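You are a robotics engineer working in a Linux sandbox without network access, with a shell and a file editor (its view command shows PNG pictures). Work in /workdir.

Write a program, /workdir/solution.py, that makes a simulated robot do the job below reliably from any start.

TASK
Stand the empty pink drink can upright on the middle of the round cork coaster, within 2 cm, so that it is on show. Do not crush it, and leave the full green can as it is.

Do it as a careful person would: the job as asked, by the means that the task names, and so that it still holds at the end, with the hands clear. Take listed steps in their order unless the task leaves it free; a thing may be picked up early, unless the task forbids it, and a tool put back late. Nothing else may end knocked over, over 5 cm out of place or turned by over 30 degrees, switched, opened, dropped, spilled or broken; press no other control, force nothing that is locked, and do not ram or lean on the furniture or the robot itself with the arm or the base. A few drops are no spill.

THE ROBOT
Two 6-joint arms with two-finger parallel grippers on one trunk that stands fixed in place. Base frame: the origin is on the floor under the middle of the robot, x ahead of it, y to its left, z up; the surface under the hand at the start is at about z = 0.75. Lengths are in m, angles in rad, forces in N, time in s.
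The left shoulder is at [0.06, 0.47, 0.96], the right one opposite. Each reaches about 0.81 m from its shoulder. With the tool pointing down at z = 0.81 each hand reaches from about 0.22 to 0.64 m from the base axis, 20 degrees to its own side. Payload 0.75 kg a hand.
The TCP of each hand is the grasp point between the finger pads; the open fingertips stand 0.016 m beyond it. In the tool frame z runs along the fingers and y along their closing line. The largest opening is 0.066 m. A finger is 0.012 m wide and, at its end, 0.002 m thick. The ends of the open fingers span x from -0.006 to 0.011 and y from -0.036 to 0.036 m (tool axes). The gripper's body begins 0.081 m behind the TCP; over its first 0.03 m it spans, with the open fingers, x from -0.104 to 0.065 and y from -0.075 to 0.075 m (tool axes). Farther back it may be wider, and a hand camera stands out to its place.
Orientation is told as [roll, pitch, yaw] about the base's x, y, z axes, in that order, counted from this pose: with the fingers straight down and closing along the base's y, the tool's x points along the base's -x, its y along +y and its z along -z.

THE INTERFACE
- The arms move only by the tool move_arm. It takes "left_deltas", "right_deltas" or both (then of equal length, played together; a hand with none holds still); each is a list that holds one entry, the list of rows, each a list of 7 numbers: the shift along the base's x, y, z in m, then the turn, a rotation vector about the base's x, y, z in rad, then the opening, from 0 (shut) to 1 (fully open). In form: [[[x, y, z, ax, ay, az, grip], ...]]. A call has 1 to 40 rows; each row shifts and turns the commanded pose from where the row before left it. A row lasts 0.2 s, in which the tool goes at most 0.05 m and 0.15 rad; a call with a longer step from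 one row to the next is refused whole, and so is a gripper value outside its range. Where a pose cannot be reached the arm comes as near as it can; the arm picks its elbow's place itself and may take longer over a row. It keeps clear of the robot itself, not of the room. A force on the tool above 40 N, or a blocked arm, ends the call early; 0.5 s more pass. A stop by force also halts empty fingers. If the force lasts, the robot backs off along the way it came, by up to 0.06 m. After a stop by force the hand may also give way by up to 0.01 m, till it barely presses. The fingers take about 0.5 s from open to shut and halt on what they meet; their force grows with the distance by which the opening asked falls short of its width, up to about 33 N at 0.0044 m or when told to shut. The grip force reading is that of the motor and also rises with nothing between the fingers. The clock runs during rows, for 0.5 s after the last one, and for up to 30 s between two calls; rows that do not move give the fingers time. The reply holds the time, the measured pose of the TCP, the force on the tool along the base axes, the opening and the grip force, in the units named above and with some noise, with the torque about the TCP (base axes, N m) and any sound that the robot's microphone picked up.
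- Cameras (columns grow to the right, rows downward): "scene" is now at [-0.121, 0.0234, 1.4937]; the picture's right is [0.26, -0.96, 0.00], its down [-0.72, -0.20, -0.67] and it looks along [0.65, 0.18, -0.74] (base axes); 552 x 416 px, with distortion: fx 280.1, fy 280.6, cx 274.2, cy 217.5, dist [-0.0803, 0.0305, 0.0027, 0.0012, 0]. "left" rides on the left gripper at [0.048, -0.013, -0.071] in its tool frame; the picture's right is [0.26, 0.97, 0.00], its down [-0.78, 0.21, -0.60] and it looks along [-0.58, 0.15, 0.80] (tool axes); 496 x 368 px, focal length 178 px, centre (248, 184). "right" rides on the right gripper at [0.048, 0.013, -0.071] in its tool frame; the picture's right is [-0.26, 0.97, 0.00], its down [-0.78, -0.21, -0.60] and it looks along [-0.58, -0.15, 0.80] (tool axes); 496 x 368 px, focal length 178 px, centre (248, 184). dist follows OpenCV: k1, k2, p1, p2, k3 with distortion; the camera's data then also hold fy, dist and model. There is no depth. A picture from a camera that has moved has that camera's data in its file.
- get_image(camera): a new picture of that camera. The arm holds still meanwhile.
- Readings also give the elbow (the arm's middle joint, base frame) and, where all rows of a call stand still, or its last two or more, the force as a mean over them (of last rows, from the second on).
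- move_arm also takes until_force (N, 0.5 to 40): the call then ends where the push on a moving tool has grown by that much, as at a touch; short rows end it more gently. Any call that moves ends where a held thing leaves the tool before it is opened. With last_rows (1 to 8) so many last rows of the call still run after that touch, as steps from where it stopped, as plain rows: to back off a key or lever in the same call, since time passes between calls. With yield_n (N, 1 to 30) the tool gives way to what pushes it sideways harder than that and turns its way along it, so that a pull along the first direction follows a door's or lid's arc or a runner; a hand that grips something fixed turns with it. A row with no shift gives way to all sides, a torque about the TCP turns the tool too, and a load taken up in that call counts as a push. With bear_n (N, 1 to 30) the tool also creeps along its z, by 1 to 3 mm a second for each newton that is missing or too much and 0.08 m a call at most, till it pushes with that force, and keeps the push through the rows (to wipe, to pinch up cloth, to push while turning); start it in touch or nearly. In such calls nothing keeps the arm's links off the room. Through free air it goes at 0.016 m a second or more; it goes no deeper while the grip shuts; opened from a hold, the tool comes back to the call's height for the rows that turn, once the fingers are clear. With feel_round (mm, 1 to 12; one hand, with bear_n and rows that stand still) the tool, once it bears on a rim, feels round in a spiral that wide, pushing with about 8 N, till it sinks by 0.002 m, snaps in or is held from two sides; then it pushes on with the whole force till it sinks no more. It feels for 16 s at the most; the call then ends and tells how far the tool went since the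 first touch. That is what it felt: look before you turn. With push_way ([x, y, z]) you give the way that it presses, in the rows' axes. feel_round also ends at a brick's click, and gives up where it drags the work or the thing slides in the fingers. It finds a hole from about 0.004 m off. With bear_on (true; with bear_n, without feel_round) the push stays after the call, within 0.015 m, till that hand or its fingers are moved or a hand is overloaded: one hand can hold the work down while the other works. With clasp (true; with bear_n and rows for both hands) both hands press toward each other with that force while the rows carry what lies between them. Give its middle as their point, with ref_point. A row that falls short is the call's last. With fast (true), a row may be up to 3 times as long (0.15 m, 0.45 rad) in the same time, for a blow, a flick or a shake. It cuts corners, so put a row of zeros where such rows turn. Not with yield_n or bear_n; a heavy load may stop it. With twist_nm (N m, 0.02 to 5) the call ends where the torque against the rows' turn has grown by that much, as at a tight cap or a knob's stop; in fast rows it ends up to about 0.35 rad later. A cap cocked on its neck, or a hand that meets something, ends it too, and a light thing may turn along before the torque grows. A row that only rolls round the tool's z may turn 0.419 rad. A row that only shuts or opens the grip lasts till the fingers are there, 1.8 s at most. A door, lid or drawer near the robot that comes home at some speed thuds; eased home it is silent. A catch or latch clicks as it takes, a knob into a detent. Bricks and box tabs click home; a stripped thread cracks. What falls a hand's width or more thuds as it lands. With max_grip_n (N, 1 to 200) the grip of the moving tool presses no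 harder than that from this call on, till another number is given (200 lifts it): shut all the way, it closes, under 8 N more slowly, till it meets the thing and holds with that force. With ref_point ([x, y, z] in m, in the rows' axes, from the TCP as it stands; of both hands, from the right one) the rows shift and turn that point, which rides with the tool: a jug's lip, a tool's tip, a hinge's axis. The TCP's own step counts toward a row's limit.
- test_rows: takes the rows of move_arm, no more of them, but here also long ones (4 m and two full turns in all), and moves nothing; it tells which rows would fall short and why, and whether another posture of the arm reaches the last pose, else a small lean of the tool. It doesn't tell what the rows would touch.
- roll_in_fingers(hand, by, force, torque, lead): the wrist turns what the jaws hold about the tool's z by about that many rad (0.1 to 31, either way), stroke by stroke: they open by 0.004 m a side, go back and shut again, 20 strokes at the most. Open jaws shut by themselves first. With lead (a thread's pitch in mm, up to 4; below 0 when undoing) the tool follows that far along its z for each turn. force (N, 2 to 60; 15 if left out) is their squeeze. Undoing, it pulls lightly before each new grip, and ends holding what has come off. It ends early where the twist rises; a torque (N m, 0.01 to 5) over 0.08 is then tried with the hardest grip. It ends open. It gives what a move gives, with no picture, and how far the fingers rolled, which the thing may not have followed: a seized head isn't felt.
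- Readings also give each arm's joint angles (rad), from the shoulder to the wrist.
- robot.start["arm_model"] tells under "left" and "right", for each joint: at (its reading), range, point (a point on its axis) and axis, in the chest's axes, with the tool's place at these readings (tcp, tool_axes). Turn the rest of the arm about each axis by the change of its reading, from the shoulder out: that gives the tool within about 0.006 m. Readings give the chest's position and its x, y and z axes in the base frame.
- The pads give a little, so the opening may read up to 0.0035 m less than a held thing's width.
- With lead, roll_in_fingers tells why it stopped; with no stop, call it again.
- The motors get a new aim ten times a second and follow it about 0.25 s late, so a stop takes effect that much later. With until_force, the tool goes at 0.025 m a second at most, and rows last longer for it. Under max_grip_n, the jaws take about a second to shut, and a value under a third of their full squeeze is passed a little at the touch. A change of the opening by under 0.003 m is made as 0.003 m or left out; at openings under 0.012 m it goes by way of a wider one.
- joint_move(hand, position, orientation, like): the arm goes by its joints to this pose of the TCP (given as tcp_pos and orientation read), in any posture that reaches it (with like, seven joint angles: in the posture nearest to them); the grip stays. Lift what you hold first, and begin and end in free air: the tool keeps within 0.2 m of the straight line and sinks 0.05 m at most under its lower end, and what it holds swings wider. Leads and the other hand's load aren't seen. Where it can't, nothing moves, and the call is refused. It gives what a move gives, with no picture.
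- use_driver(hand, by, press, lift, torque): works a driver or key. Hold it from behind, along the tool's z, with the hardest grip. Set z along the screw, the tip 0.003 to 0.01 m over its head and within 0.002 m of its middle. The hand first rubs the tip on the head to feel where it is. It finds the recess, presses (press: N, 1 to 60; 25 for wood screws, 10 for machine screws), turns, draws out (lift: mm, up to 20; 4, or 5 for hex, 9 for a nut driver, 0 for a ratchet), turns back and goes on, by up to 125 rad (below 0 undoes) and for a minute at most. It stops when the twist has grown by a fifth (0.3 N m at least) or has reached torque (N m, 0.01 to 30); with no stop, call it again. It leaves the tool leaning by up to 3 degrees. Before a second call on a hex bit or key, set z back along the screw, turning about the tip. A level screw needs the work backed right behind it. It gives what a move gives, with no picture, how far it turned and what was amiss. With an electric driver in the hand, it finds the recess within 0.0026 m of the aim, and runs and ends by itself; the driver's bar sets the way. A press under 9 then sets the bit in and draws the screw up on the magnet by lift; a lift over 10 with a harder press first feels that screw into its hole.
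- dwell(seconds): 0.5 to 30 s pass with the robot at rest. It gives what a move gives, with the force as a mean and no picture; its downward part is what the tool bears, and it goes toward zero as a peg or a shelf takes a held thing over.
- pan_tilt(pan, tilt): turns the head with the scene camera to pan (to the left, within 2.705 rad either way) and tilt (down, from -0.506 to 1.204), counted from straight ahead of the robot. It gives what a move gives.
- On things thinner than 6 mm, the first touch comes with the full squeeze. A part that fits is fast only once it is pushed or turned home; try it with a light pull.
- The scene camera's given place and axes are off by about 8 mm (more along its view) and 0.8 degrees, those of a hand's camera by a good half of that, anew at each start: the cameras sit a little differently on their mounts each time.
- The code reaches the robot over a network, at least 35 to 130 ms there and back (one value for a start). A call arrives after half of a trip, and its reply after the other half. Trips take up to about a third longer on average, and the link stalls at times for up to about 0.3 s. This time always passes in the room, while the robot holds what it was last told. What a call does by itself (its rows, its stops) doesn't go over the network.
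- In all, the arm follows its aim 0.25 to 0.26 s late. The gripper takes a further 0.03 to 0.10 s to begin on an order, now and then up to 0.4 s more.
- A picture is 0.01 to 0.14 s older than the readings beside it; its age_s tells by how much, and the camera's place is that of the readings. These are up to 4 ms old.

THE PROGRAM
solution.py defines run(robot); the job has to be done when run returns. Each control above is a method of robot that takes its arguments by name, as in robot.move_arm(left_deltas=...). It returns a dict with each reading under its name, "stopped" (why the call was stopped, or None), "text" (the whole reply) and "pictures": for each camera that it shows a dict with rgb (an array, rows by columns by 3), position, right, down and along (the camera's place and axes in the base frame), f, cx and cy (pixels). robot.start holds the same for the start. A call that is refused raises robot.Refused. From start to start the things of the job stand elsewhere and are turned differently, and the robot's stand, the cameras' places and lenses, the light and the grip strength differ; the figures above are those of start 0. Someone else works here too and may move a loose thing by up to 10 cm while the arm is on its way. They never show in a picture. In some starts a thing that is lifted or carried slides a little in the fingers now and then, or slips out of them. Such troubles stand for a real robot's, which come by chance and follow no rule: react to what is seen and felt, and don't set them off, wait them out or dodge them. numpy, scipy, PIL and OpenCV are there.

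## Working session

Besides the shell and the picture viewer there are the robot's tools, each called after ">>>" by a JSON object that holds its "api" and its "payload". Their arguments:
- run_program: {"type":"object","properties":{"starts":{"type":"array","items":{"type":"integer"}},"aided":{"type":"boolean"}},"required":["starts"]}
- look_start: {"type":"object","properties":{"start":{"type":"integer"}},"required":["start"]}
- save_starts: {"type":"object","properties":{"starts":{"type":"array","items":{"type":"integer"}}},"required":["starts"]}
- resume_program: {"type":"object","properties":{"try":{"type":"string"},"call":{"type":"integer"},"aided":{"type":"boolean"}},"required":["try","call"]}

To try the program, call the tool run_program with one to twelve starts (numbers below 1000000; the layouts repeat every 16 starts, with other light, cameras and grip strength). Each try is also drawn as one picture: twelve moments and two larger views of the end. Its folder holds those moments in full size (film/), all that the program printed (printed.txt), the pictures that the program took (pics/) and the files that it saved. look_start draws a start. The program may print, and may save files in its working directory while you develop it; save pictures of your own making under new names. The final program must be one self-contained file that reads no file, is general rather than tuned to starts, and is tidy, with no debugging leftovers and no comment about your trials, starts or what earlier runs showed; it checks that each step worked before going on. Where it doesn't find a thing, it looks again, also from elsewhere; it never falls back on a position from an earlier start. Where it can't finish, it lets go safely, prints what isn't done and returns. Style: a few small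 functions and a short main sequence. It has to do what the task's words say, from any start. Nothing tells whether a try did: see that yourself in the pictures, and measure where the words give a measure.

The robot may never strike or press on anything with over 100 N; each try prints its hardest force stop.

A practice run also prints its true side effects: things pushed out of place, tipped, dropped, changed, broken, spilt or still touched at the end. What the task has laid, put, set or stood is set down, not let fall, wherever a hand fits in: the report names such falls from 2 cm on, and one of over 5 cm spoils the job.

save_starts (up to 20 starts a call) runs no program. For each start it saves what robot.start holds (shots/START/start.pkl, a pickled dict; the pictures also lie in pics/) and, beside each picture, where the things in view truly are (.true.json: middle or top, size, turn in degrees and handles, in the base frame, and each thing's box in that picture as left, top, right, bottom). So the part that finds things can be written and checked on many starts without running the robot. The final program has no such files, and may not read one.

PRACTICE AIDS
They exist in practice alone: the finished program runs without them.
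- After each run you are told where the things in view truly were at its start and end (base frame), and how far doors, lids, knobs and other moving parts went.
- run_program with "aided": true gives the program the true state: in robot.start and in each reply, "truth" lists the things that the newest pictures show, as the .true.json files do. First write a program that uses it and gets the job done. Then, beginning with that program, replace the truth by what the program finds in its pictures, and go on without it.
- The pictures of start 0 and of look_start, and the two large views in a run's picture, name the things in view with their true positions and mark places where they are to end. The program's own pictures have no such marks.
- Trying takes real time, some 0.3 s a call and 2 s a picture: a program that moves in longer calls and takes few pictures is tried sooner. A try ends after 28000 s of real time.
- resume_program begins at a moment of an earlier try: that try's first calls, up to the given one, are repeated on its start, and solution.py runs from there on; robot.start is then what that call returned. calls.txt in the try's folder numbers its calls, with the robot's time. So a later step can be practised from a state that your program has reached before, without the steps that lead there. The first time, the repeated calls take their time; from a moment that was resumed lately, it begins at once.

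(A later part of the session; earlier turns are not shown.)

View /tmp/t.png

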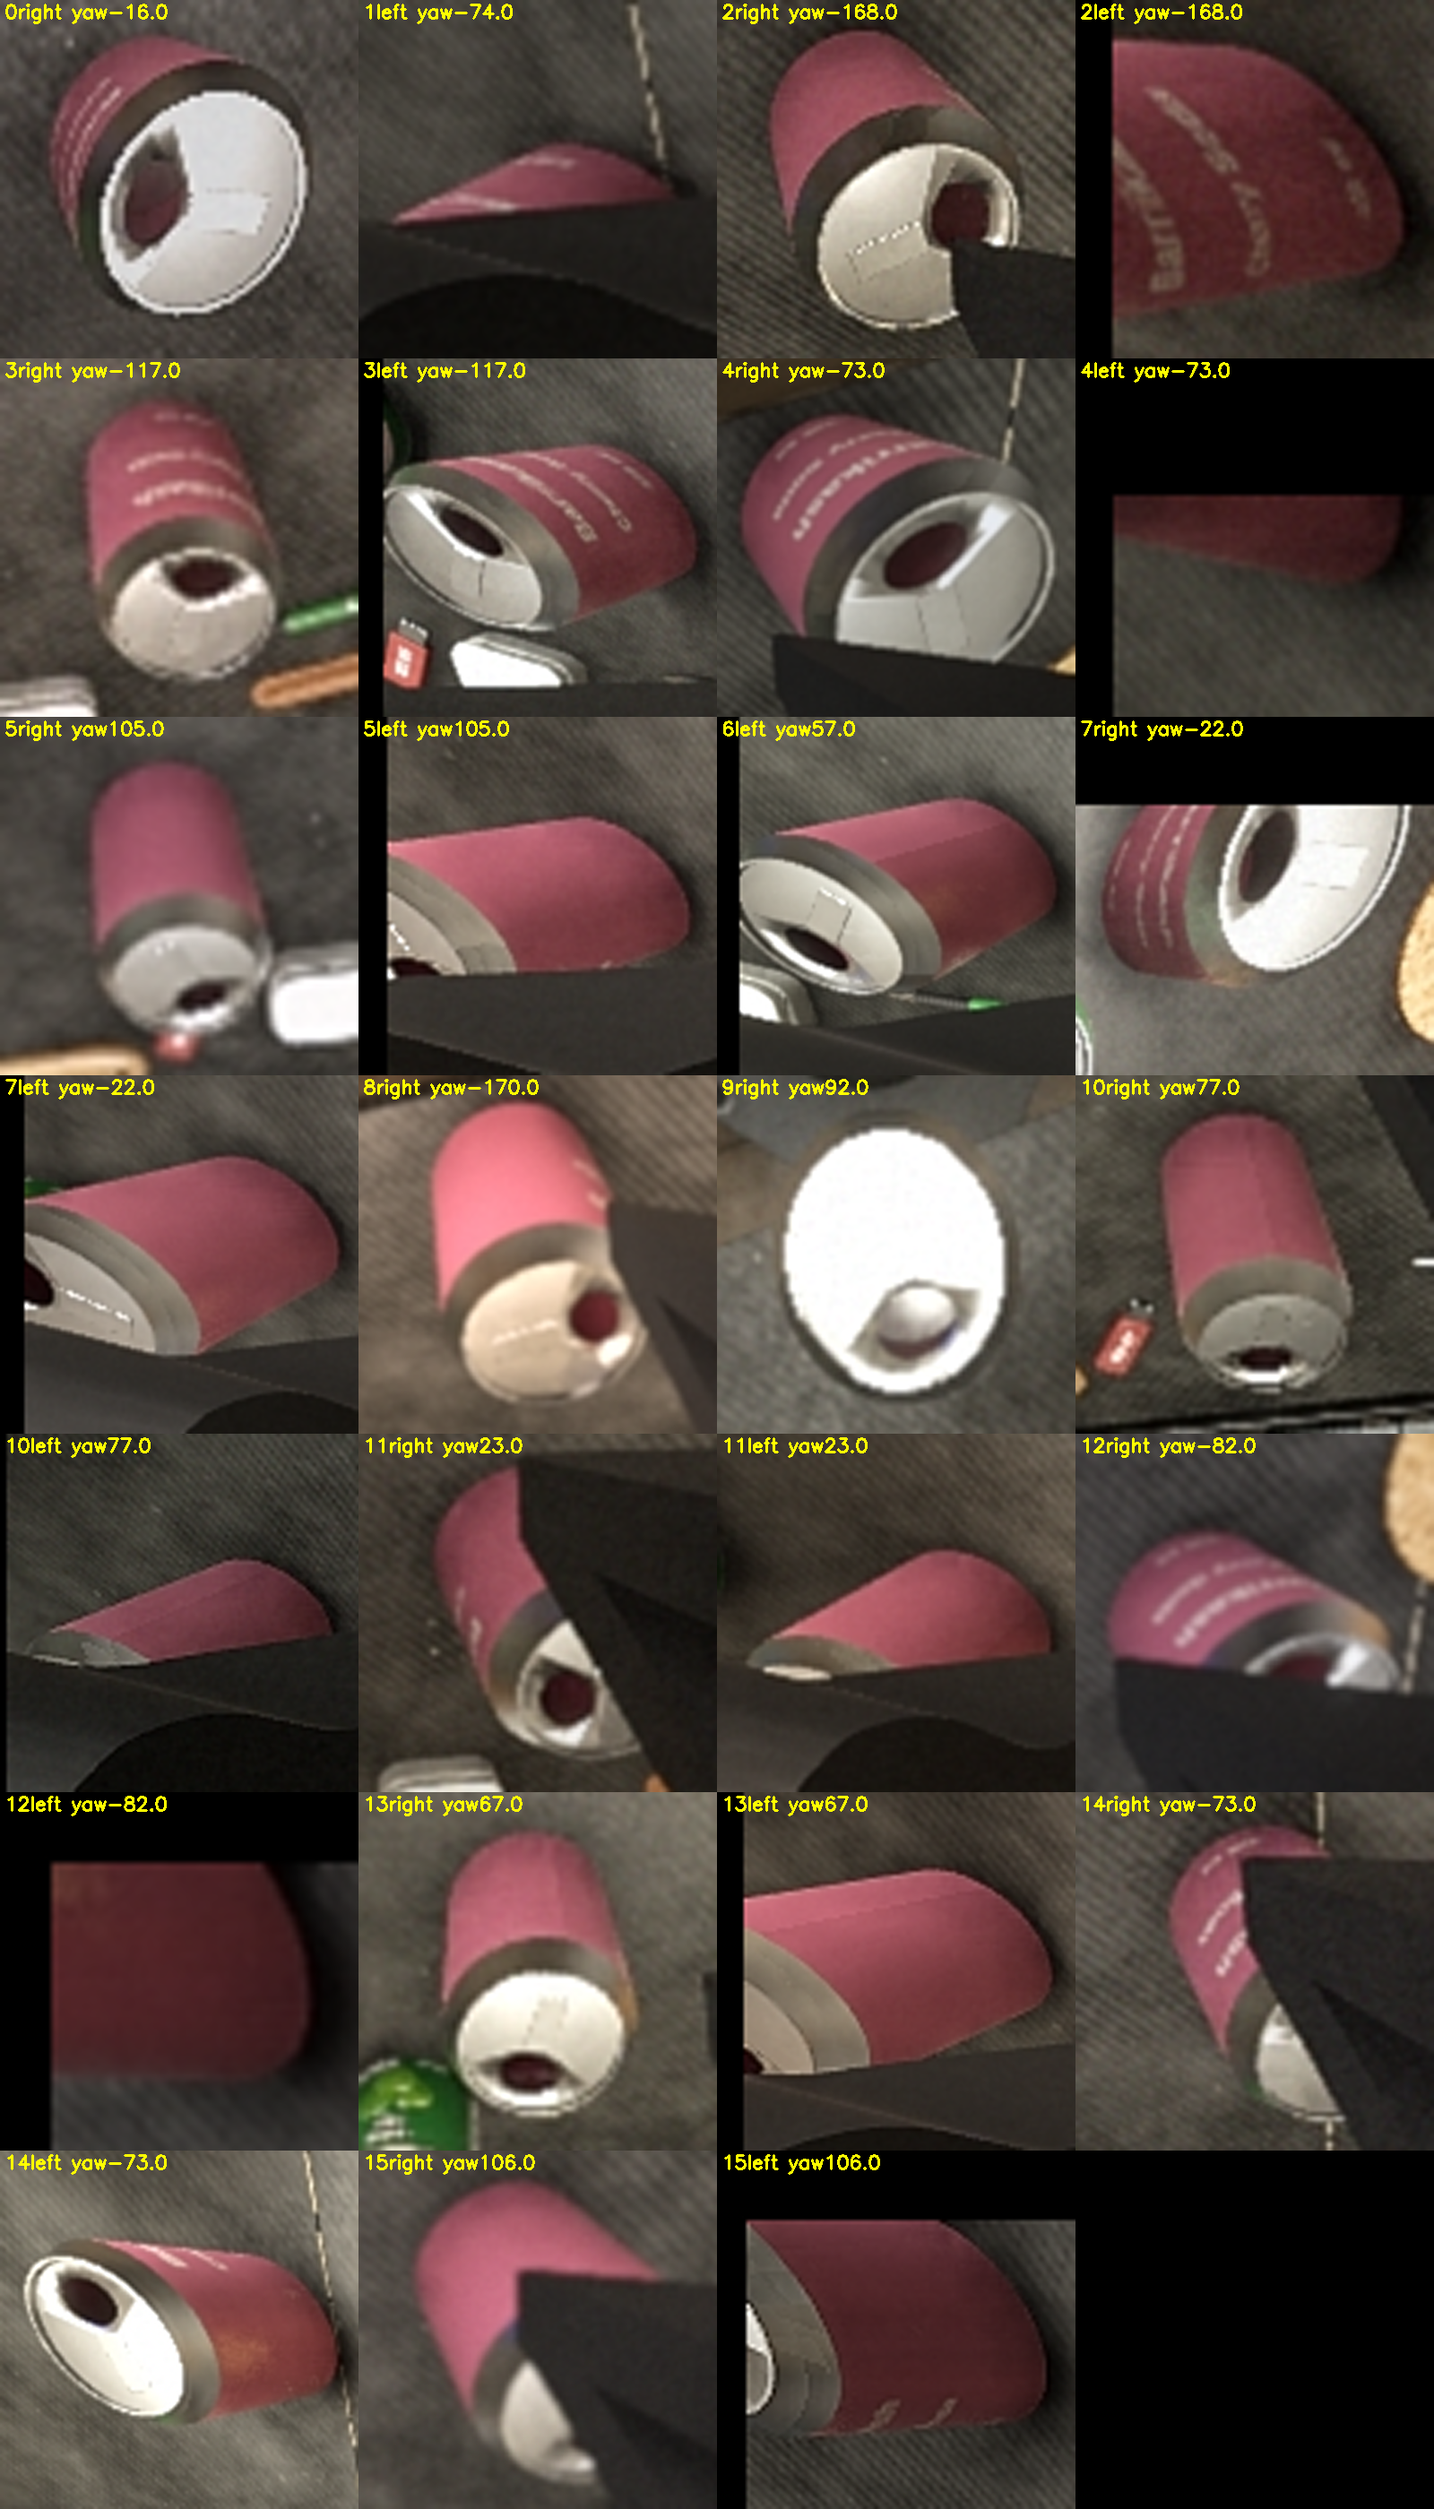

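```bash
mkdir -p /workdir/dev; cd /workdir; cat > solution.py <<'E'
import numpy as np, time
from scipy.spatial.transform import Rotation as Rot
R0=np.diag([-1.,1,-1])
class B:
    def __init__(s,robot): s.r=robot; s.st=robot.start; s.grip={'left':1.,'right':1.}
    def pose(s,h): return np.array(s.st[h+'_tcp_pos']), Rot.from_euler('xyz',s.st[h+'_orientation']).as_matrix()@R0
    def step(s,h,d,rv=np.zeros(3),v=0.03,w=0.1,**kw):
        n=int(max(1,np.ceil(np.linalg.norm(d)/v),np.ceil(np.linalg.norm(rv)/w)))
        rows=[[*map(float,np.array(d)/n),*map(float,np.array(rv)/n),s.grip[h]]]*n
        s.st=s.r.move_arm(**{h+'_deltas':[rows]},**kw); return s.st
    def goto(s,h,p,R,**kw):
        p0,Ra=s.pose(h)
        s.step(h,p-p0,Rot.from_matrix(R@Ra.T).as_rotvec(),**kw)
        p1,Rb=s.pose(h)
        print('goto err mm',np.round((p1-p)*1e3,1),'deg',np.round(np.degrees(Rot.from_matrix(Rb@R.T).as_rotvec()),2),s.st['stopped'],list(s.st.get('pictures',{})),s.st[h+'_wrist_force'],s.st['clock'])
def run(robot):
    b=B(robot)
    c=[np.array(t['centre']) for t in robot.start['truth'] if t['name']=='empty drink can'][0]
    h='right'
    yaw=np.arctan2(c[1]+0.47,c[0]-0.06)
    R=Rot.from_euler('z',yaw).as_matrix()@R0
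    for z in [0.98,0.98,0.93,0.90,0.90,0.90]:
        b.goto(h,np.array([c[0],c[1],z]),R)
    print(b.st['text']); print(b.st.keys())
    r=robot.get_image(camera=h); print(r['text'], r.keys())
    for g in [0.8,0.5,0.0,1.0]:
        b.grip[h]=g; b.step(h,np.zeros(3)); print(g,b.st[h+'_finger_gap'],b.st[h+'_gripper_force'],b.pose(h)[0])
        robot.get_image(camera=h)
    for k in range(6):
        b.step(h,np.array([0.002,0,0])); print(b.pose(h)[0])
    for k in range(6):
        b.step(h,np.array([-0.002,0,0])); print(b.pose(h)[0])
    # side view
    u=np.array([np.cos(yaw),np.sin(yaw),0]); 
    print(robot.test_rows(right_deltas=[[[0.3,0.3,0,0,0,0,1]]]))
    R2=Rot.from_euler('z',yaw).as_matrix()@Rot.from_euler('y',-0.7).as_matrix()@R0
    b.goto(h,np.array([c[0],c[1],0.91]),R2); robot.get_image(camera=h)
    b.goto(h,np.array([c[0],c[1],0.895])-0.03*u,R2); robot.get_image(camera=h)
    robot.get_image(camera='scene')
E
```

```text
(no output)
```

>>> {"api": "run_program", "payload": {"starts": [0], "aided": true}}

```text
start 0: the program ran to its end; ended at 24 s after 33 calls; force stops 0; side effects: none; picture: runs/002_start0/film.png
truly, at the start (base frame, m): empty drink can middle [0.374, -0.145, 0.807], turned -16.0 degrees; coaster top [0.361, 0.087, 0.756], turned 117.0 degrees; coaster middle [0.361, 0.087, 0.753], turned 117.0 degrees; drink can middle [0.415, -0.25, 0.807], turned -90.0 degrees; buckle watch strap middle [0.573, 0.118, 0.752], turned to 0.9 degrees (shut -20.0, open 75.0); smart watch middle [0.575, 0.065, 0.755], turned 2.0 degrees; pen middle [0.533, 0.0, 0.755], turned -88.0 degrees; blue phone middle [0.572, 0.255, 0.754], turned 11.0 degrees; long watch strap middle [0.577, 0.0, 0.752], turned to 0.8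 degrees (shut -20.0, open 75.0); earbud case lid middle [0.555, -0.15, 0.771], turned to -0.0 degrees (shut 0.0, open 105.0); earbud case middle [0.555, -0.15, 0.758], turned -98.0 degrees; red usb stick middle [0.565, -0.226, 0.754], turned 45.0 degrees; control key middle [0.659, -0.048, 0.776], slid to -0.0 (shut 0.0, open 0.004); system key middle [0.658, -0.071, 0.776], slid to -0.0 (shut 0.0, open 0.004); paint brush middle [0.567, -0.365, 0.758], turned -99.0 degrees; shift key middle [0.677, -0.058, 0.776], slid to -0.0 (shut 0.0, open 0.004)
truly, at the end (base frame, m): empty drink can middle [0.435, -0.151, 0.807], turned -20.0 degrees; coaster top [0.361, 0.087, 0.756], turned 117.0 degrees; drink can middle [0.415, -0.25, 0.807], turned -90.0 degrees; coaster middle [0.361, 0.087, 0.753], turned 117.0 degrees; earbud case lid middle [0.555, -0.15, 0.771], turned to -0.0 degrees (shut 0.0, open 105.0); earbud case middle [0.555, -0.15, 0.758], turned -98.0 degrees; buckle watch strap middle [0.573, 0.118, 0.752], turned to 0.9 degrees (shut -20.0, open 75.0); red usb stick middle [0.565, -0.226, 0.754], turned 45.0 degrees; smart watch middle [0.575, 0.065, 0.755], turned 2.0 degrees; pen middle [0.533, 0.0, 0.755], turned -88.0 degrees; blue phone middle [0.572, 0.255, 0.754], turned 11.0 degrees; long watch strap middle [0.577, 0.0, 0.752], turned to 0.8 degrees (shut -20.0, open 75.0); space bar middle [0.654, -0.167, 0.776], slid to -0.0 (shut 0.0, open 0.004); alt key middle [0.657, -0.095, 0.776], slid to -0.0 (shut 0.0, open 0.004); second alt key middle [0.651, -0.238, 0.776], slid to -0.0 (shut 0.0, open 0.004); paint brush middle [0.567, -0.365, 0.758], turned -99.0 degrees
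truly, parts that move: buckle watch strap turns from -20 (shut) to 75 (open) degrees: 0.9 at the start, 0.9 to 0.9 on the way, 0.9 at the end; long watch strap turns from -20 (shut) to 75 (open) degrees: 0.8 at the start, 0.8 to 0.8 on the way, 0.8 at the end; earbud case lid turns from 0 (shut) to 105 (open) degrees: -0 at the start, -0 to -0 on the way, -0 at the end; control key slides from 0 (shut) to 4 (open) mm: -0 at the start, -0 to -0 on the way, -0 at the end; system key slides from 0 (shut) to 4 (open) mm: -0 at the start, -0 to -0 on the way, -0 at the end; shift key slides from 0 (shut) to 4 (open) mm: -0 at the start, -0 to -0 on the way, -0 at the end; space bar slides from 0 (shut) to 4 (open) mm: -0 at the start, -0 to -0 on the way, -0 at the end; alt key slides from 0 (shut) to 4 (open) mm: -0 at the start, -0 to -0 on the way, -0 at the end
56], 'size': [0.08, 0.08], 'yaw': 117.0}, {'name': 'drink can', 'centre': [0.415, -0.25, 0.807], 'size': [0.066, 0.066, 0.115], 'yaw': -90.0, 'tilt': 0, 'foot_top_z': [0.75, 0.865]}, {'name': 'coaster', 'centre': [0.361, 0.087, 0.753], 'size': [0.1, 0.1, 0.006], 'yaw': 117.0, 'tilt': 0, 'foot_top_z': [0.75, 0.756]}, {'name': 'earbud case lid', 'centre': [0.555, -0.15, 0.771], 'handles': [[0.534, -0.147, 0.771]], 'moves': 'turns', 'axis': [0.14, 0.99, 0.0], 'pivot': [0.577, -0.153, 0.766], 'now': -0.0, 'shut_open': [0.0, 105.0]}, {'name': 'earbud case', 'centre': [0.555, -0.15, 0.758], 'size': [0.058, 0.044, 0.016], 'yaw': -98.0, 'tilt': 0, 'foot_top_z': [0.75, 0.766]}, {'name': 'red usb stick', 'centre': [0.565, -0.226, 0.754], 'size': [0.008, 0.018, 0.042], 'yaw': 45.0, 'tilt': 90, 'foot_top_z': [0.75, 0.758]}, {'name': 'pen', 'centre': [0.533, 0.0, 0.755], 'size': [0.142, 0.012, 0.01], 'yaw': -88.0, 'tilt': 0, 'foot_top_z':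 [0.75, 0.76]}, {'name': 'buckle watch strap', 'centre': [0.573, 0.118, 0.752], 'moves': 'turns', 'axis': [-1.0, -0.03, 0.0], 'pivot': [0.574, 0.088, 0.752], 'now': 0.9, 'shut_open': [-20.0, 75.0]}, {'name': 'smart watch', 'centre': [0.575, 0.065, 0.755], 'size': [0.037, 0.043, 0.01], 'yaw': 2.0, 'tilt': 0, 'foot_top_z': [0.75, 0.76]}, {'name': 'long watch strap', 'centre': [0.577, 0.0, 0.752], 'moves': 'turns', 'axis': [1.0, 0.03, 0.0], 'pivot': [0.576, 0.042, 0.752], 'now': 0.8, 'shut_open': [-20.0, 75.0]}, {'name': 'blue phone', 'centre': [0.572, 0.255, 0.754], 'size': [0.071, 0.147, 0.008], 'yaw': 11.0, 'tilt': 0, 'foot_top_z': [0.75, 0.758]}, {'name': 'space bar', 'centre': [0.654, -0.167, 0.776], 'handles': [[0.653, -0.166, 0.781]], 'moves': 'slides', 'axis': [0.0, 0.0, -1.0], 'now': -0.0, 'shut_open': [0.0, 0.004]}, {'name': 'alt key', 'centre': [0.657, -0.095, 0.776], 'handles': [[0.656, -0.095, 0.781]], 'moves': 'slides', 'axis': [0.0, 0.0, -1.0], 'now': -0.0, 'shut_open': [0.0, 0.004]}, {'name': 'system key', 'centre': [0.658, -0.071, 0.776], 'handles': [[0.657, -0.071, 0.781]], 'moves': 'slides', 'axis': [0.0, 0.0, -1.0], 'now': -0.0, 'shut_open': [0.0, 0.004]}, {'name': 'second alt key', 'centre': [0.651, -0.238, 0.776], 'handles': [[0.65, -0.238, 0.781]], 'moves': 'slides', 'axis': [0.0, 0.0, -1.0], 'now': -0.0, 'shut_open': [0.0, 0.004]}], 'pictures': {}}
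goto err mm [-0.9 -0.2 -3.7] deg [-0.71  0.26 -0.23] None [] [10.6, 10.2, -2.2] 22.7
goto err mm [-2.5  2.2  1.8] deg [ 0.21 -0.2   0.54] None [] [8.2, 10.3, -2.8] 23.9
```

```bash
cd /workdir; ls runs/002_start0 runs/002_start0/*/; cut -c1-260 runs/002_start0/printed.txt | head -70; cut -c1-200 runs/002_start0/calls.txt | head -8; grep -o "^{'stopped.\{900\}" runs/002_start0/printed.txt
```

```text
runs/002_start0:
calls.txt
film
film.png
pics
printed.txt
solution.py

runs/002_start0/film/:
00_0s.png
01_5s.png
02_5s.png
03_11s.png
04_11s.png
05_17s.png
06_17s.png
07_23s.png
08_23s.png
09_24s.png
10_24s.png
11_24s.png

runs/002_start0/pics/:
000_left.json
000_left.png
000_right.json
000_right.png
000_scene.json
000_scene.png
008_right.json
008_right.png
010_right.json
010_right.png
012_right.json
012_right.png
014_right.json
014_right.png
017_right.json
017_right.png
034_right.json
034_right.png
036_right.json
036_right.png
037_scene.json
037_scene.png
goto err mm [-2.8 -5.1  1.5] deg [ 0.27  0.85 -0.67] None [] [-11.3, -11.6, -2.7] 2.4
goto err mm [1.3 0.7 0.1] deg [ 0.17 -0.16  0.31] None [] [-8.1, -9.8, -3.5] 3.3
goto err mm [-1.5  3.2  1.8] deg [ 0.5  -0.64  0.31] None [] [2.5, 1.2, 6.4] 4.4
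goto err mm [ 0.3 -0.1  0.7] deg [-0.12  0.12  0.19] None [] [1.8, 1.9, 6.2] 5.4
goto err mm [ 0.2 -0.2 -0.5] deg [-0.04  0.2   0.19] None [] [2.0, 2.5, 6.1] 6.1
goto err mm [ 0.2  0.1 -1. ] deg [-0.    0.24  0.02] None [] [1.4, 1.3, 4.7] 6.9
clock: 6.9
left_tcp_pos: [0.3908, 0.1488, 0.9525]
left_orientation: [0.009, 0.009, -0.002]
left_wrist_force: [-4.5, 3.6, -1.4]
left_wrist_torque: [-0.14, -0.23, 0.01]
left_finger_gap: 0.0661
left_gripper_force: 0.1
left_joint angles: [0.771, 0.394, 0.0, 1.382, 0.0, 1.377, 0.768]
left_elbow: [0.1822, 0.3509, 1.214]
right_tcp_pos: [0.3742, -0.1449, 0.899]
right_orientation: [0.003, 0.003, 0.803]
right_wrist_force: [1.4, 1.3, 4.7]
right_wrist_torque: [-0.31, 0.21, 0.05]
right_finger_gap: 0.0661
right_gripper_force: 0.0
right_joint angles: [0.801, 0.412, 0.0, 1.541, 0.003, 1.192, -0.003]
right_elbow: [0.182, -0.345, 1.211]
right joints allow a turn about the tool's z of: [2.967, -2.967]
chest position: [-0.0001, 0.0001, 0.96]
chest axes: [[1.0, 0.0, 0.0], [0.0, 1.0, 0.0], [0.0, 0.0, 1.0]]
head pan, tilt: [0.267, 0.836]
dict_keys(['stopped', 'text', 'clock', 'left_tcp_pos', 'left_orientation', 'left_wrist_force', 'left_wrist_torque', 'left_finger_gap', 'left_gripper_force', 'left_joint angles', 'left_elbow', 'right_tcp_pos', 'right_orientation', 'right_wrist_force', 'right_wr
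taken dict_keys(['stopped', 'text', 'taken', 'truth', 'pictures'])
0.8 0.0529 0.2 [ 0.3751 -0.1449  0.8984]
0.5 0.0329 0.1 [ 0.3754 -0.1454  0.8982]
0.0 0.0 25.7 [ 0.375  -0.1452  0.898 ]
1.0 0.0659 0.2 [ 0.3747 -0.1452  0.8979]
[ 0.3751 -0.1459  0.8977]
[ 0.3765 -0.1464  0.8971]
[ 0.3784 -0.1456  0.8963]
[ 0.38   -0.1456  0.8968]
[ 0.3821 -0.1458  0.8968]
[ 0.3839 -0.1455  0.8972]
[ 0.3842 -0.1457  0.8972]
[ 0.3842 -0.1457  0.8972]
[ 0.383  -0.1446  0.8968]
[ 0.3805 -0.1452  0.8952]
[ 0.3775 -0.1457  0.8922]
[ 0.3759 -0.146   0.8909]
{'stopped': None, 'text': 'right hand would fall short: row 1 (row 1: the arm is stretched; short by 0.287 m and 0.0 rad; no clear posture reaches the last pose from here)', 'right hand would fall short': 'row 1 (row 1: the arm is stretched; short by 0.287 m a
goto err mm [-0.9 -0.2 -3.7] deg [-0.71  0.26 -0.23] None [] [10.6, 10.2, -2.2] 22.7
goto err mm [-2.5  2.2  1.8] deg [ 0.21 -0.2   0.54] None [] [8.2, 10.3, -2.8] 23.9
1 2.4 s move_arm
2 3.3 s move_arm
3 4.4 s move_arm
4 5.4 s move_arm
5 6.1 s move_arm
6 6.9 s move_arm
7 6.9 s get_image
8 7.9 s move_arm
{'stopped': None, 'text': 'right hand would fall short: row 1 (row 1: the arm is stretched; short by 0.287 m and 0.0 rad; no clear posture reaches the last pose from here)', 'right hand would fall short': 'row 1 (row 1: the arm is stretched; short by 0.287 m and 0.0 rad; no clear posture reaches the last pose from here)', 'truth': [{'name': 'empty drink can', 'centre': [0.435, -0.151, 0.807], 'size': [0.066, 0.064, 0.115], 'yaw': -20.0, 'tilt': 0, 'foot_top_z': [0.75, 0.865]}, {'name': 'coaster', 'top': [0.361, 0.087, 0.756], 'size': [0.08, 0.08], 'yaw': 117.0}, {'name': 'drink can', 'centre': [0.415, -0.25, 0.807], 'size': [0.066, 0.066, 0.115], 'yaw': -90.0, 'tilt': 0, 'foot_top_z':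 [0.75, 0.865]}, {'name': 'coaster', 'centre': [0.361, 0.087, 0.753], 'size': [0.1, 0.1, 0.006], 'yaw': 117.0, 'tilt': 0, 'foot_top_z': [0.75, 0.756]}, {'name': 'earbud case lid', 'centre': [0.555, -0.15, 0.771], 'ha
```

View /workdir/runs/002_start0/film.png

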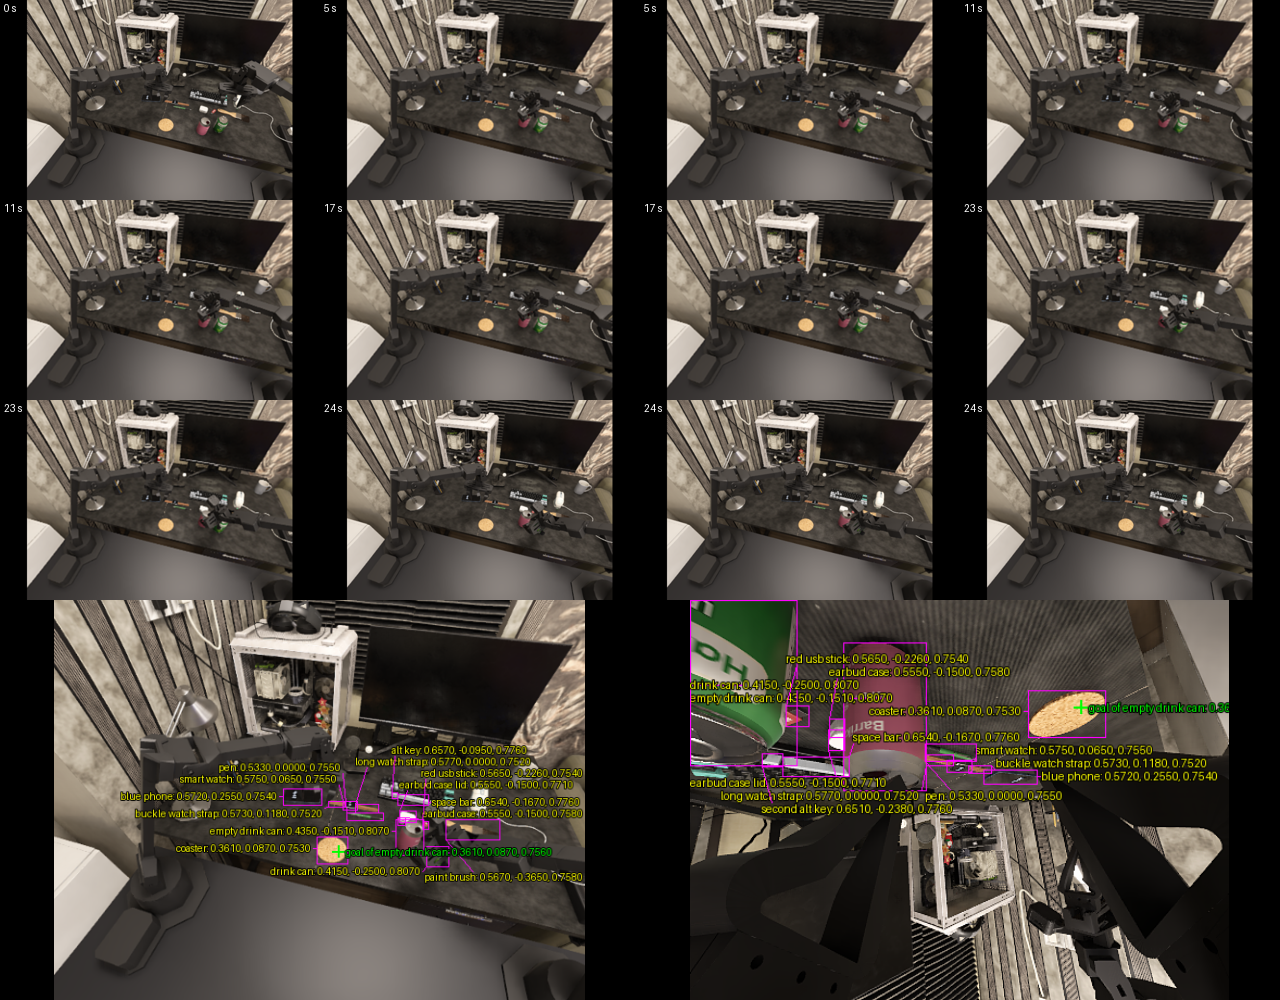

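```bash
cd /workdir; cat > dev/mont.py <<'E'
import sys,cv2,numpy as np
out,cols,sc=sys.argv[1],int(sys.argv[2]),float(sys.argv[3])
ims=[]
for f in sys.argv[4:]:
    i=cv2.imread(f); i=cv2.resize(i,(int(496*sc),int(368*sc)),interpolation=cv2.INTER_CUBIC if sc>1 else cv2.INTER_AREA)
    cv2.putText(i,'/'.join(f.split('/')[-3::2])[-34:],(4,14),0,0.45,(0,255,255),1); ims.append(i)
while len(ims)%cols: ims.append(ims[0]*0)
cv2.imwrite(out,np.vstack([np.hstack(ims[i:i+cols]) for i in range(0,len(ims),cols)]))
E
python3 dev/mont.py /tmp/a.png 2 1.5 runs/002_start0/pics/{008,012,014,034}_right.png; grep -o "'empty drink can', 'centre': [^]]*" runs/002_start0/printed.txt
```

```text
'empty drink can', 'centre': [0.435, -0.151, 0.807
```

View /tmp/a.png

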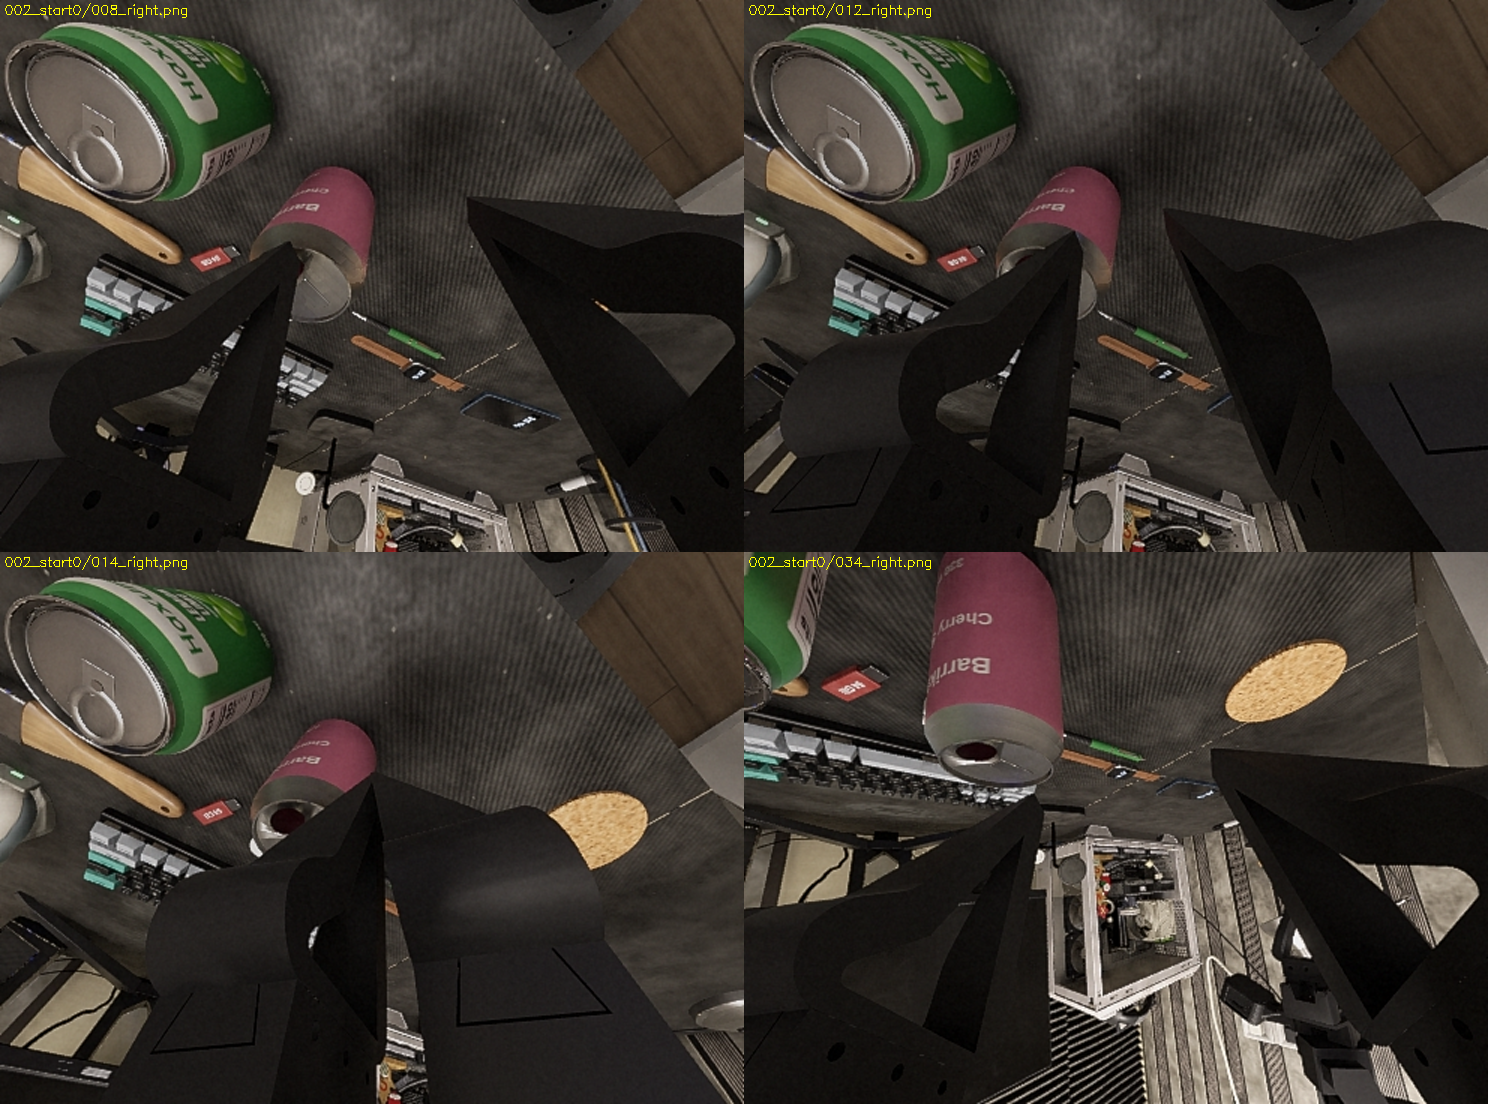

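```bash
cd /workdir; python3 - <<'E'
import pickle,numpy as np,cv2
from scipy.spatial.transform import Rotation as Rot
np.set_printoptions(precision=4,suppress=True,linewidth=200)
R0=np.diag([-1.,1,-1])
for h in ['right','left']:
  ims=[]
  for s in range(16):
    st=pickle.load(open(f'shots/{s}/start.pkl','rb'))
    p=np.array(st[h+'_tcp_pos']);R=Rot.from_euler('xyz',st[h+'_orientation']).as_matrix()@R0
    c=st['pictures'][h]
    print(h,s,R.T@(c['position']-p),R.T@c['along'],R.T@c['right'],c['f'],c['cx'],c['cy'],c.get('dist'),c['rgb'].shape, st[h+'_finger_gap'])
    im=c['rgb'][100:228,150:360,::-1]
    im=(255*(im/255.)**0.5).astype(np.uint8)
    ims.append(cv2.resize(im,None,fx=2,fy=2,interpolation=cv2.INTER_CUBIC))
  cv2.imwrite(f'/tmp/f_{h}.png',np.vstack([np.hstack(ims[i:i+4]) for i in range(0,16,4)]))
E
```

```text
right 0 [ 0.0476  0.0121 -0.0703] [-0.577  -0.153   0.8023] [-0.2559  0.9668  0.0003] 177.9 248.0 184.0 None (368, 496, 3) 0.0661
right 1 [ 0.0482  0.0134 -0.0702] [-0.5769 -0.1543  0.8021] [-0.2583  0.9661  0.0002] 177.9 248.0 184.0 None (368, 496, 3) 0.066
right 2 [ 0.0476  0.0122 -0.07  ] [-0.5764 -0.1532  0.8027] [-0.2578  0.9662 -0.0007] 177.9 248.0 184.0 None (368, 496, 3) 0.0659
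right 3 [ 0.0484  0.0133 -0.0705] [-0.5773 -0.154   0.8019] [-0.256   0.9667  0.0013] 177.9 248.0 184.0 None (368, 496, 3) 0.066
right 4 [ 0.0482  0.0118 -0.0705] [-0.5774 -0.1516  0.8022] [-0.2552  0.9669 -0.001 ] 177.9 248.0 184.0 None (368, 496, 3) 0.066
right 5 [ 0.0487  0.0126 -0.0701] [-0.5764 -0.1527  0.8027] [-0.255  0.967  0.001] 177.9 248.0 184.0 None (368, 496, 3) 0.0659
right 6 [ 0.0474  0.013  -0.0704] [-0.5774 -0.1534  0.8019] [-0.255   0.9669  0.0015] 177.9 248.0 184.0 None (368, 496, 3) 0.066
right 7 [ 0.0474  0.013  -0.0706] [-0.5772 -0.1536  0.802 ] [-0.2578  0.9662 -0.0004] 177.9 248.0 184.0 None (368, 496, 3) 0.066
right 8 [ 0.0476  0.0131 -0.0701] [-0.576  -0.1516  0.8033] [-0.2565  0.9665 -0.0015] 177.9 248.0 184.0 None (368, 496, 3) 0.0659
right 9 [ 0.0489  0.0133 -0.0702] [-0.5776 -0.1523  0.802 ] [-0.2552  0.9669 -0.0002] 177.9 248.0 184.0 None (368, 496, 3) 0.066
right 10 [ 0.0483  0.0117 -0.0702] [-0.5769 -0.1534  0.8022] [-0.2557  0.9667  0.0011] 177.9 248.0 184.0 None (368, 496, 3) 0.066
right 11 [ 0.0485  0.0121 -0.0703] [-0.5772 -0.1525  0.8022] [-0.2549  0.9669  0.0004] 177.9 248.0 184.0 None (368, 496, 3) 0.066
right 12 [ 0.0476  0.0134 -0.07  ] [-0.5763 -0.1512  0.8031] [-0.2546  0.9671 -0.0005] 177.9 248.0 184.0 None (368, 496, 3) 0.0659
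right 13 [ 0.0487  0.0126 -0.0701] [-0.5782 -0.1527  0.8015] [-0.2552  0.9669  0.0001] 177.9 248.0 184.0 None (368, 496, 3) 0.066
right 14 [ 0.0476  0.0135 -0.0704] [-0.5765 -0.1539  0.8025] [-0.257   0.9664  0.0007] 177.9 248.0 184.0 None (368, 496, 3) 0.066
right 15 [ 0.0477  0.0133 -0.0704] [-0.5762 -0.1534  0.8028] [-0.256   0.9667  0.001 ] 177.9 248.0 184.0 None (368, 496, 3) 0.0659
left 0 [ 0.0477 -0.0127 -0.0707] [-0.5768  0.1535  0.8024] [0.2577 0.9662 0.0004] 177.9 248.0 184.0 None (368, 496, 3) 0.0661
left 1 [ 0.0483 -0.0126 -0.0707] [-0.5771  0.1501  0.8027] [0.254  0.9673 0.0015] 177.9 248.0 184.0 None (368, 496, 3) 0.066
left 2 [ 0.0475 -0.0126 -0.0709] [-0.5761  0.1532  0.8028] [ 0.2553  0.9668 -0.0013] 177.9 248.0 184.0 None (368, 496, 3) 0.0659
left 3 [ 0.0483 -0.0129 -0.0709] [-0.5773  0.1519  0.8023] [0.2559 0.9667 0.0011] 177.9 248.0 184.0 None (368, 496, 3) 0.066
left 4 [ 0.0473 -0.0131 -0.0709] [-0.5769  0.1532  0.8022] [0.2576 0.9662 0.0007] 177.9 248.0 184.0 None (368, 496, 3) 0.066
left 5 [ 0.048  -0.0133 -0.071 ] [-0.5774  0.1532  0.802 ] [ 0.2555  0.9668 -0.0007] 177.9 248.0 184.0 None (368, 496, 3) 0.0659
left 6 [ 0.0482 -0.0124 -0.071 ] [-0.5764  0.1525  0.8029] [0.2563 0.9666 0.0003] 177.9 248.0 184.0 None (368, 496, 3) 0.066
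left 7 [ 0.0481 -0.012  -0.0708] [-0.5781  0.1507  0.8019] [0.2541 0.9672 0.0014] 177.9 248.0 184.0 None (368, 496, 3) 0.066
left 8 [ 0.0484 -0.0122 -0.0709] [-0.5749  0.154   0.8036] [ 0.2558  0.9667 -0.0024] 177.9 248.0 184.0 None (368, 496, 3) 0.0659
left 9 [ 0.0488 -0.0133 -0.0707] [-0.5771  0.1533  0.8021] [0.2573 0.9664 0.0005] 177.9 248.0 184.0 None (368, 496, 3) 0.066
left 10 [ 0.0474 -0.0129 -0.071 ] [-0.5785  0.1522  0.8014] [0.2556 0.9668 0.0008] 177.9 248.0 184.0 None (368, 496, 3) 0.066
left 11 [ 0.0475 -0.0133 -0.0708] [-0.577   0.1536  0.8021] [ 0.2569  0.9665 -0.0003] 177.9 248.0 184.0 None (368, 496, 3) 0.066
left 12 [ 0.0489 -0.0121 -0.0709] [-0.5766  0.1532  0.8025] [ 0.2557  0.9668 -0.0008] 177.9 248.0 184.0 None (368, 496, 3) 0.0659
left 13 [ 0.0484 -0.0134 -0.0708] [-0.5781  0.1531  0.8014] [ 0.2561  0.9667 -0.0001] 177.9 248.0 184.0 None (368, 496, 3) 0.066
left 14 [ 0.0486 -0.0124 -0.071 ] [-0.5777  0.1514  0.802 ] [0.255  0.967  0.0011] 177.9 248.0 184.0 None (368, 496, 3) 0.066
left 15 [ 0.0484 -0.0122 -0.0709] [-0.5776  0.1512  0.802 ] [0.2546 0.967  0.0011] 177.9 248.0 184.0 None (368, 496, 3) 0.0659
```

View /tmp/f_right.png

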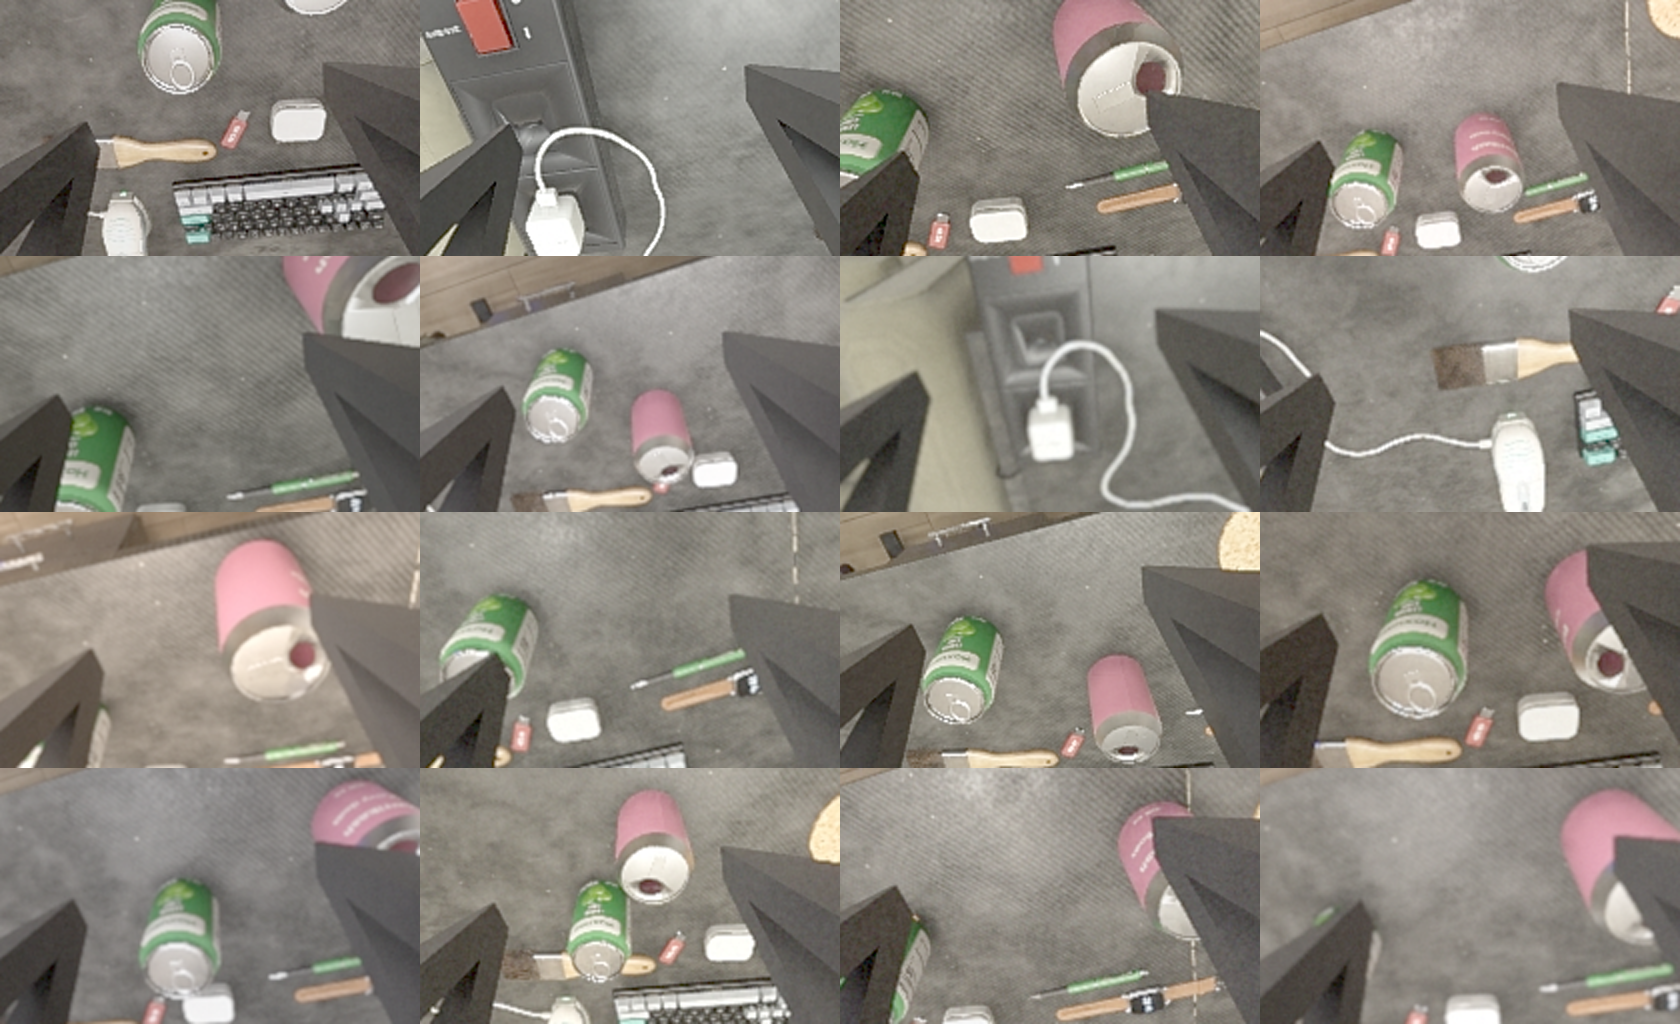

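```bash
cd /workdir; python3 - <<'E'
import cv2,numpy as np
ims=[]
for f in ['008','017','034','012']:
    im=cv2.imread(f'runs/002_start0/pics/{f}_right.png')[110:290,110:390]
    im=(255*np.clip(im/110.,0,1)**0.6).astype(np.uint8)
    im=cv2.resize(im,None,fx=3,fy=3,interpolation=cv2.INTER_CUBIC)
    for x in range(120,390,20): cv2.putText(im,str(x),((x-110)*3,12),0,0.35,(0,255,255),1); cv2.line(im,((x-110)*3+1,0),((x-110)*3+1,6),(0,255,255))
    for y in range(120,290,20): cv2.putText(im,str(y),(6,(y-110)*3+4),0,0.35,(0,255,255),1); cv2.line(im,(0,(y-110)*3+1),(6,(y-110)*3+1),(0,255,255))
    ims.append(im)
cv2.imwrite('/tmp/a.png',np.vstack([np.hstack(ims[:2]),np.hstack(ims[2:])]))
E
```

```text
(no output)
```

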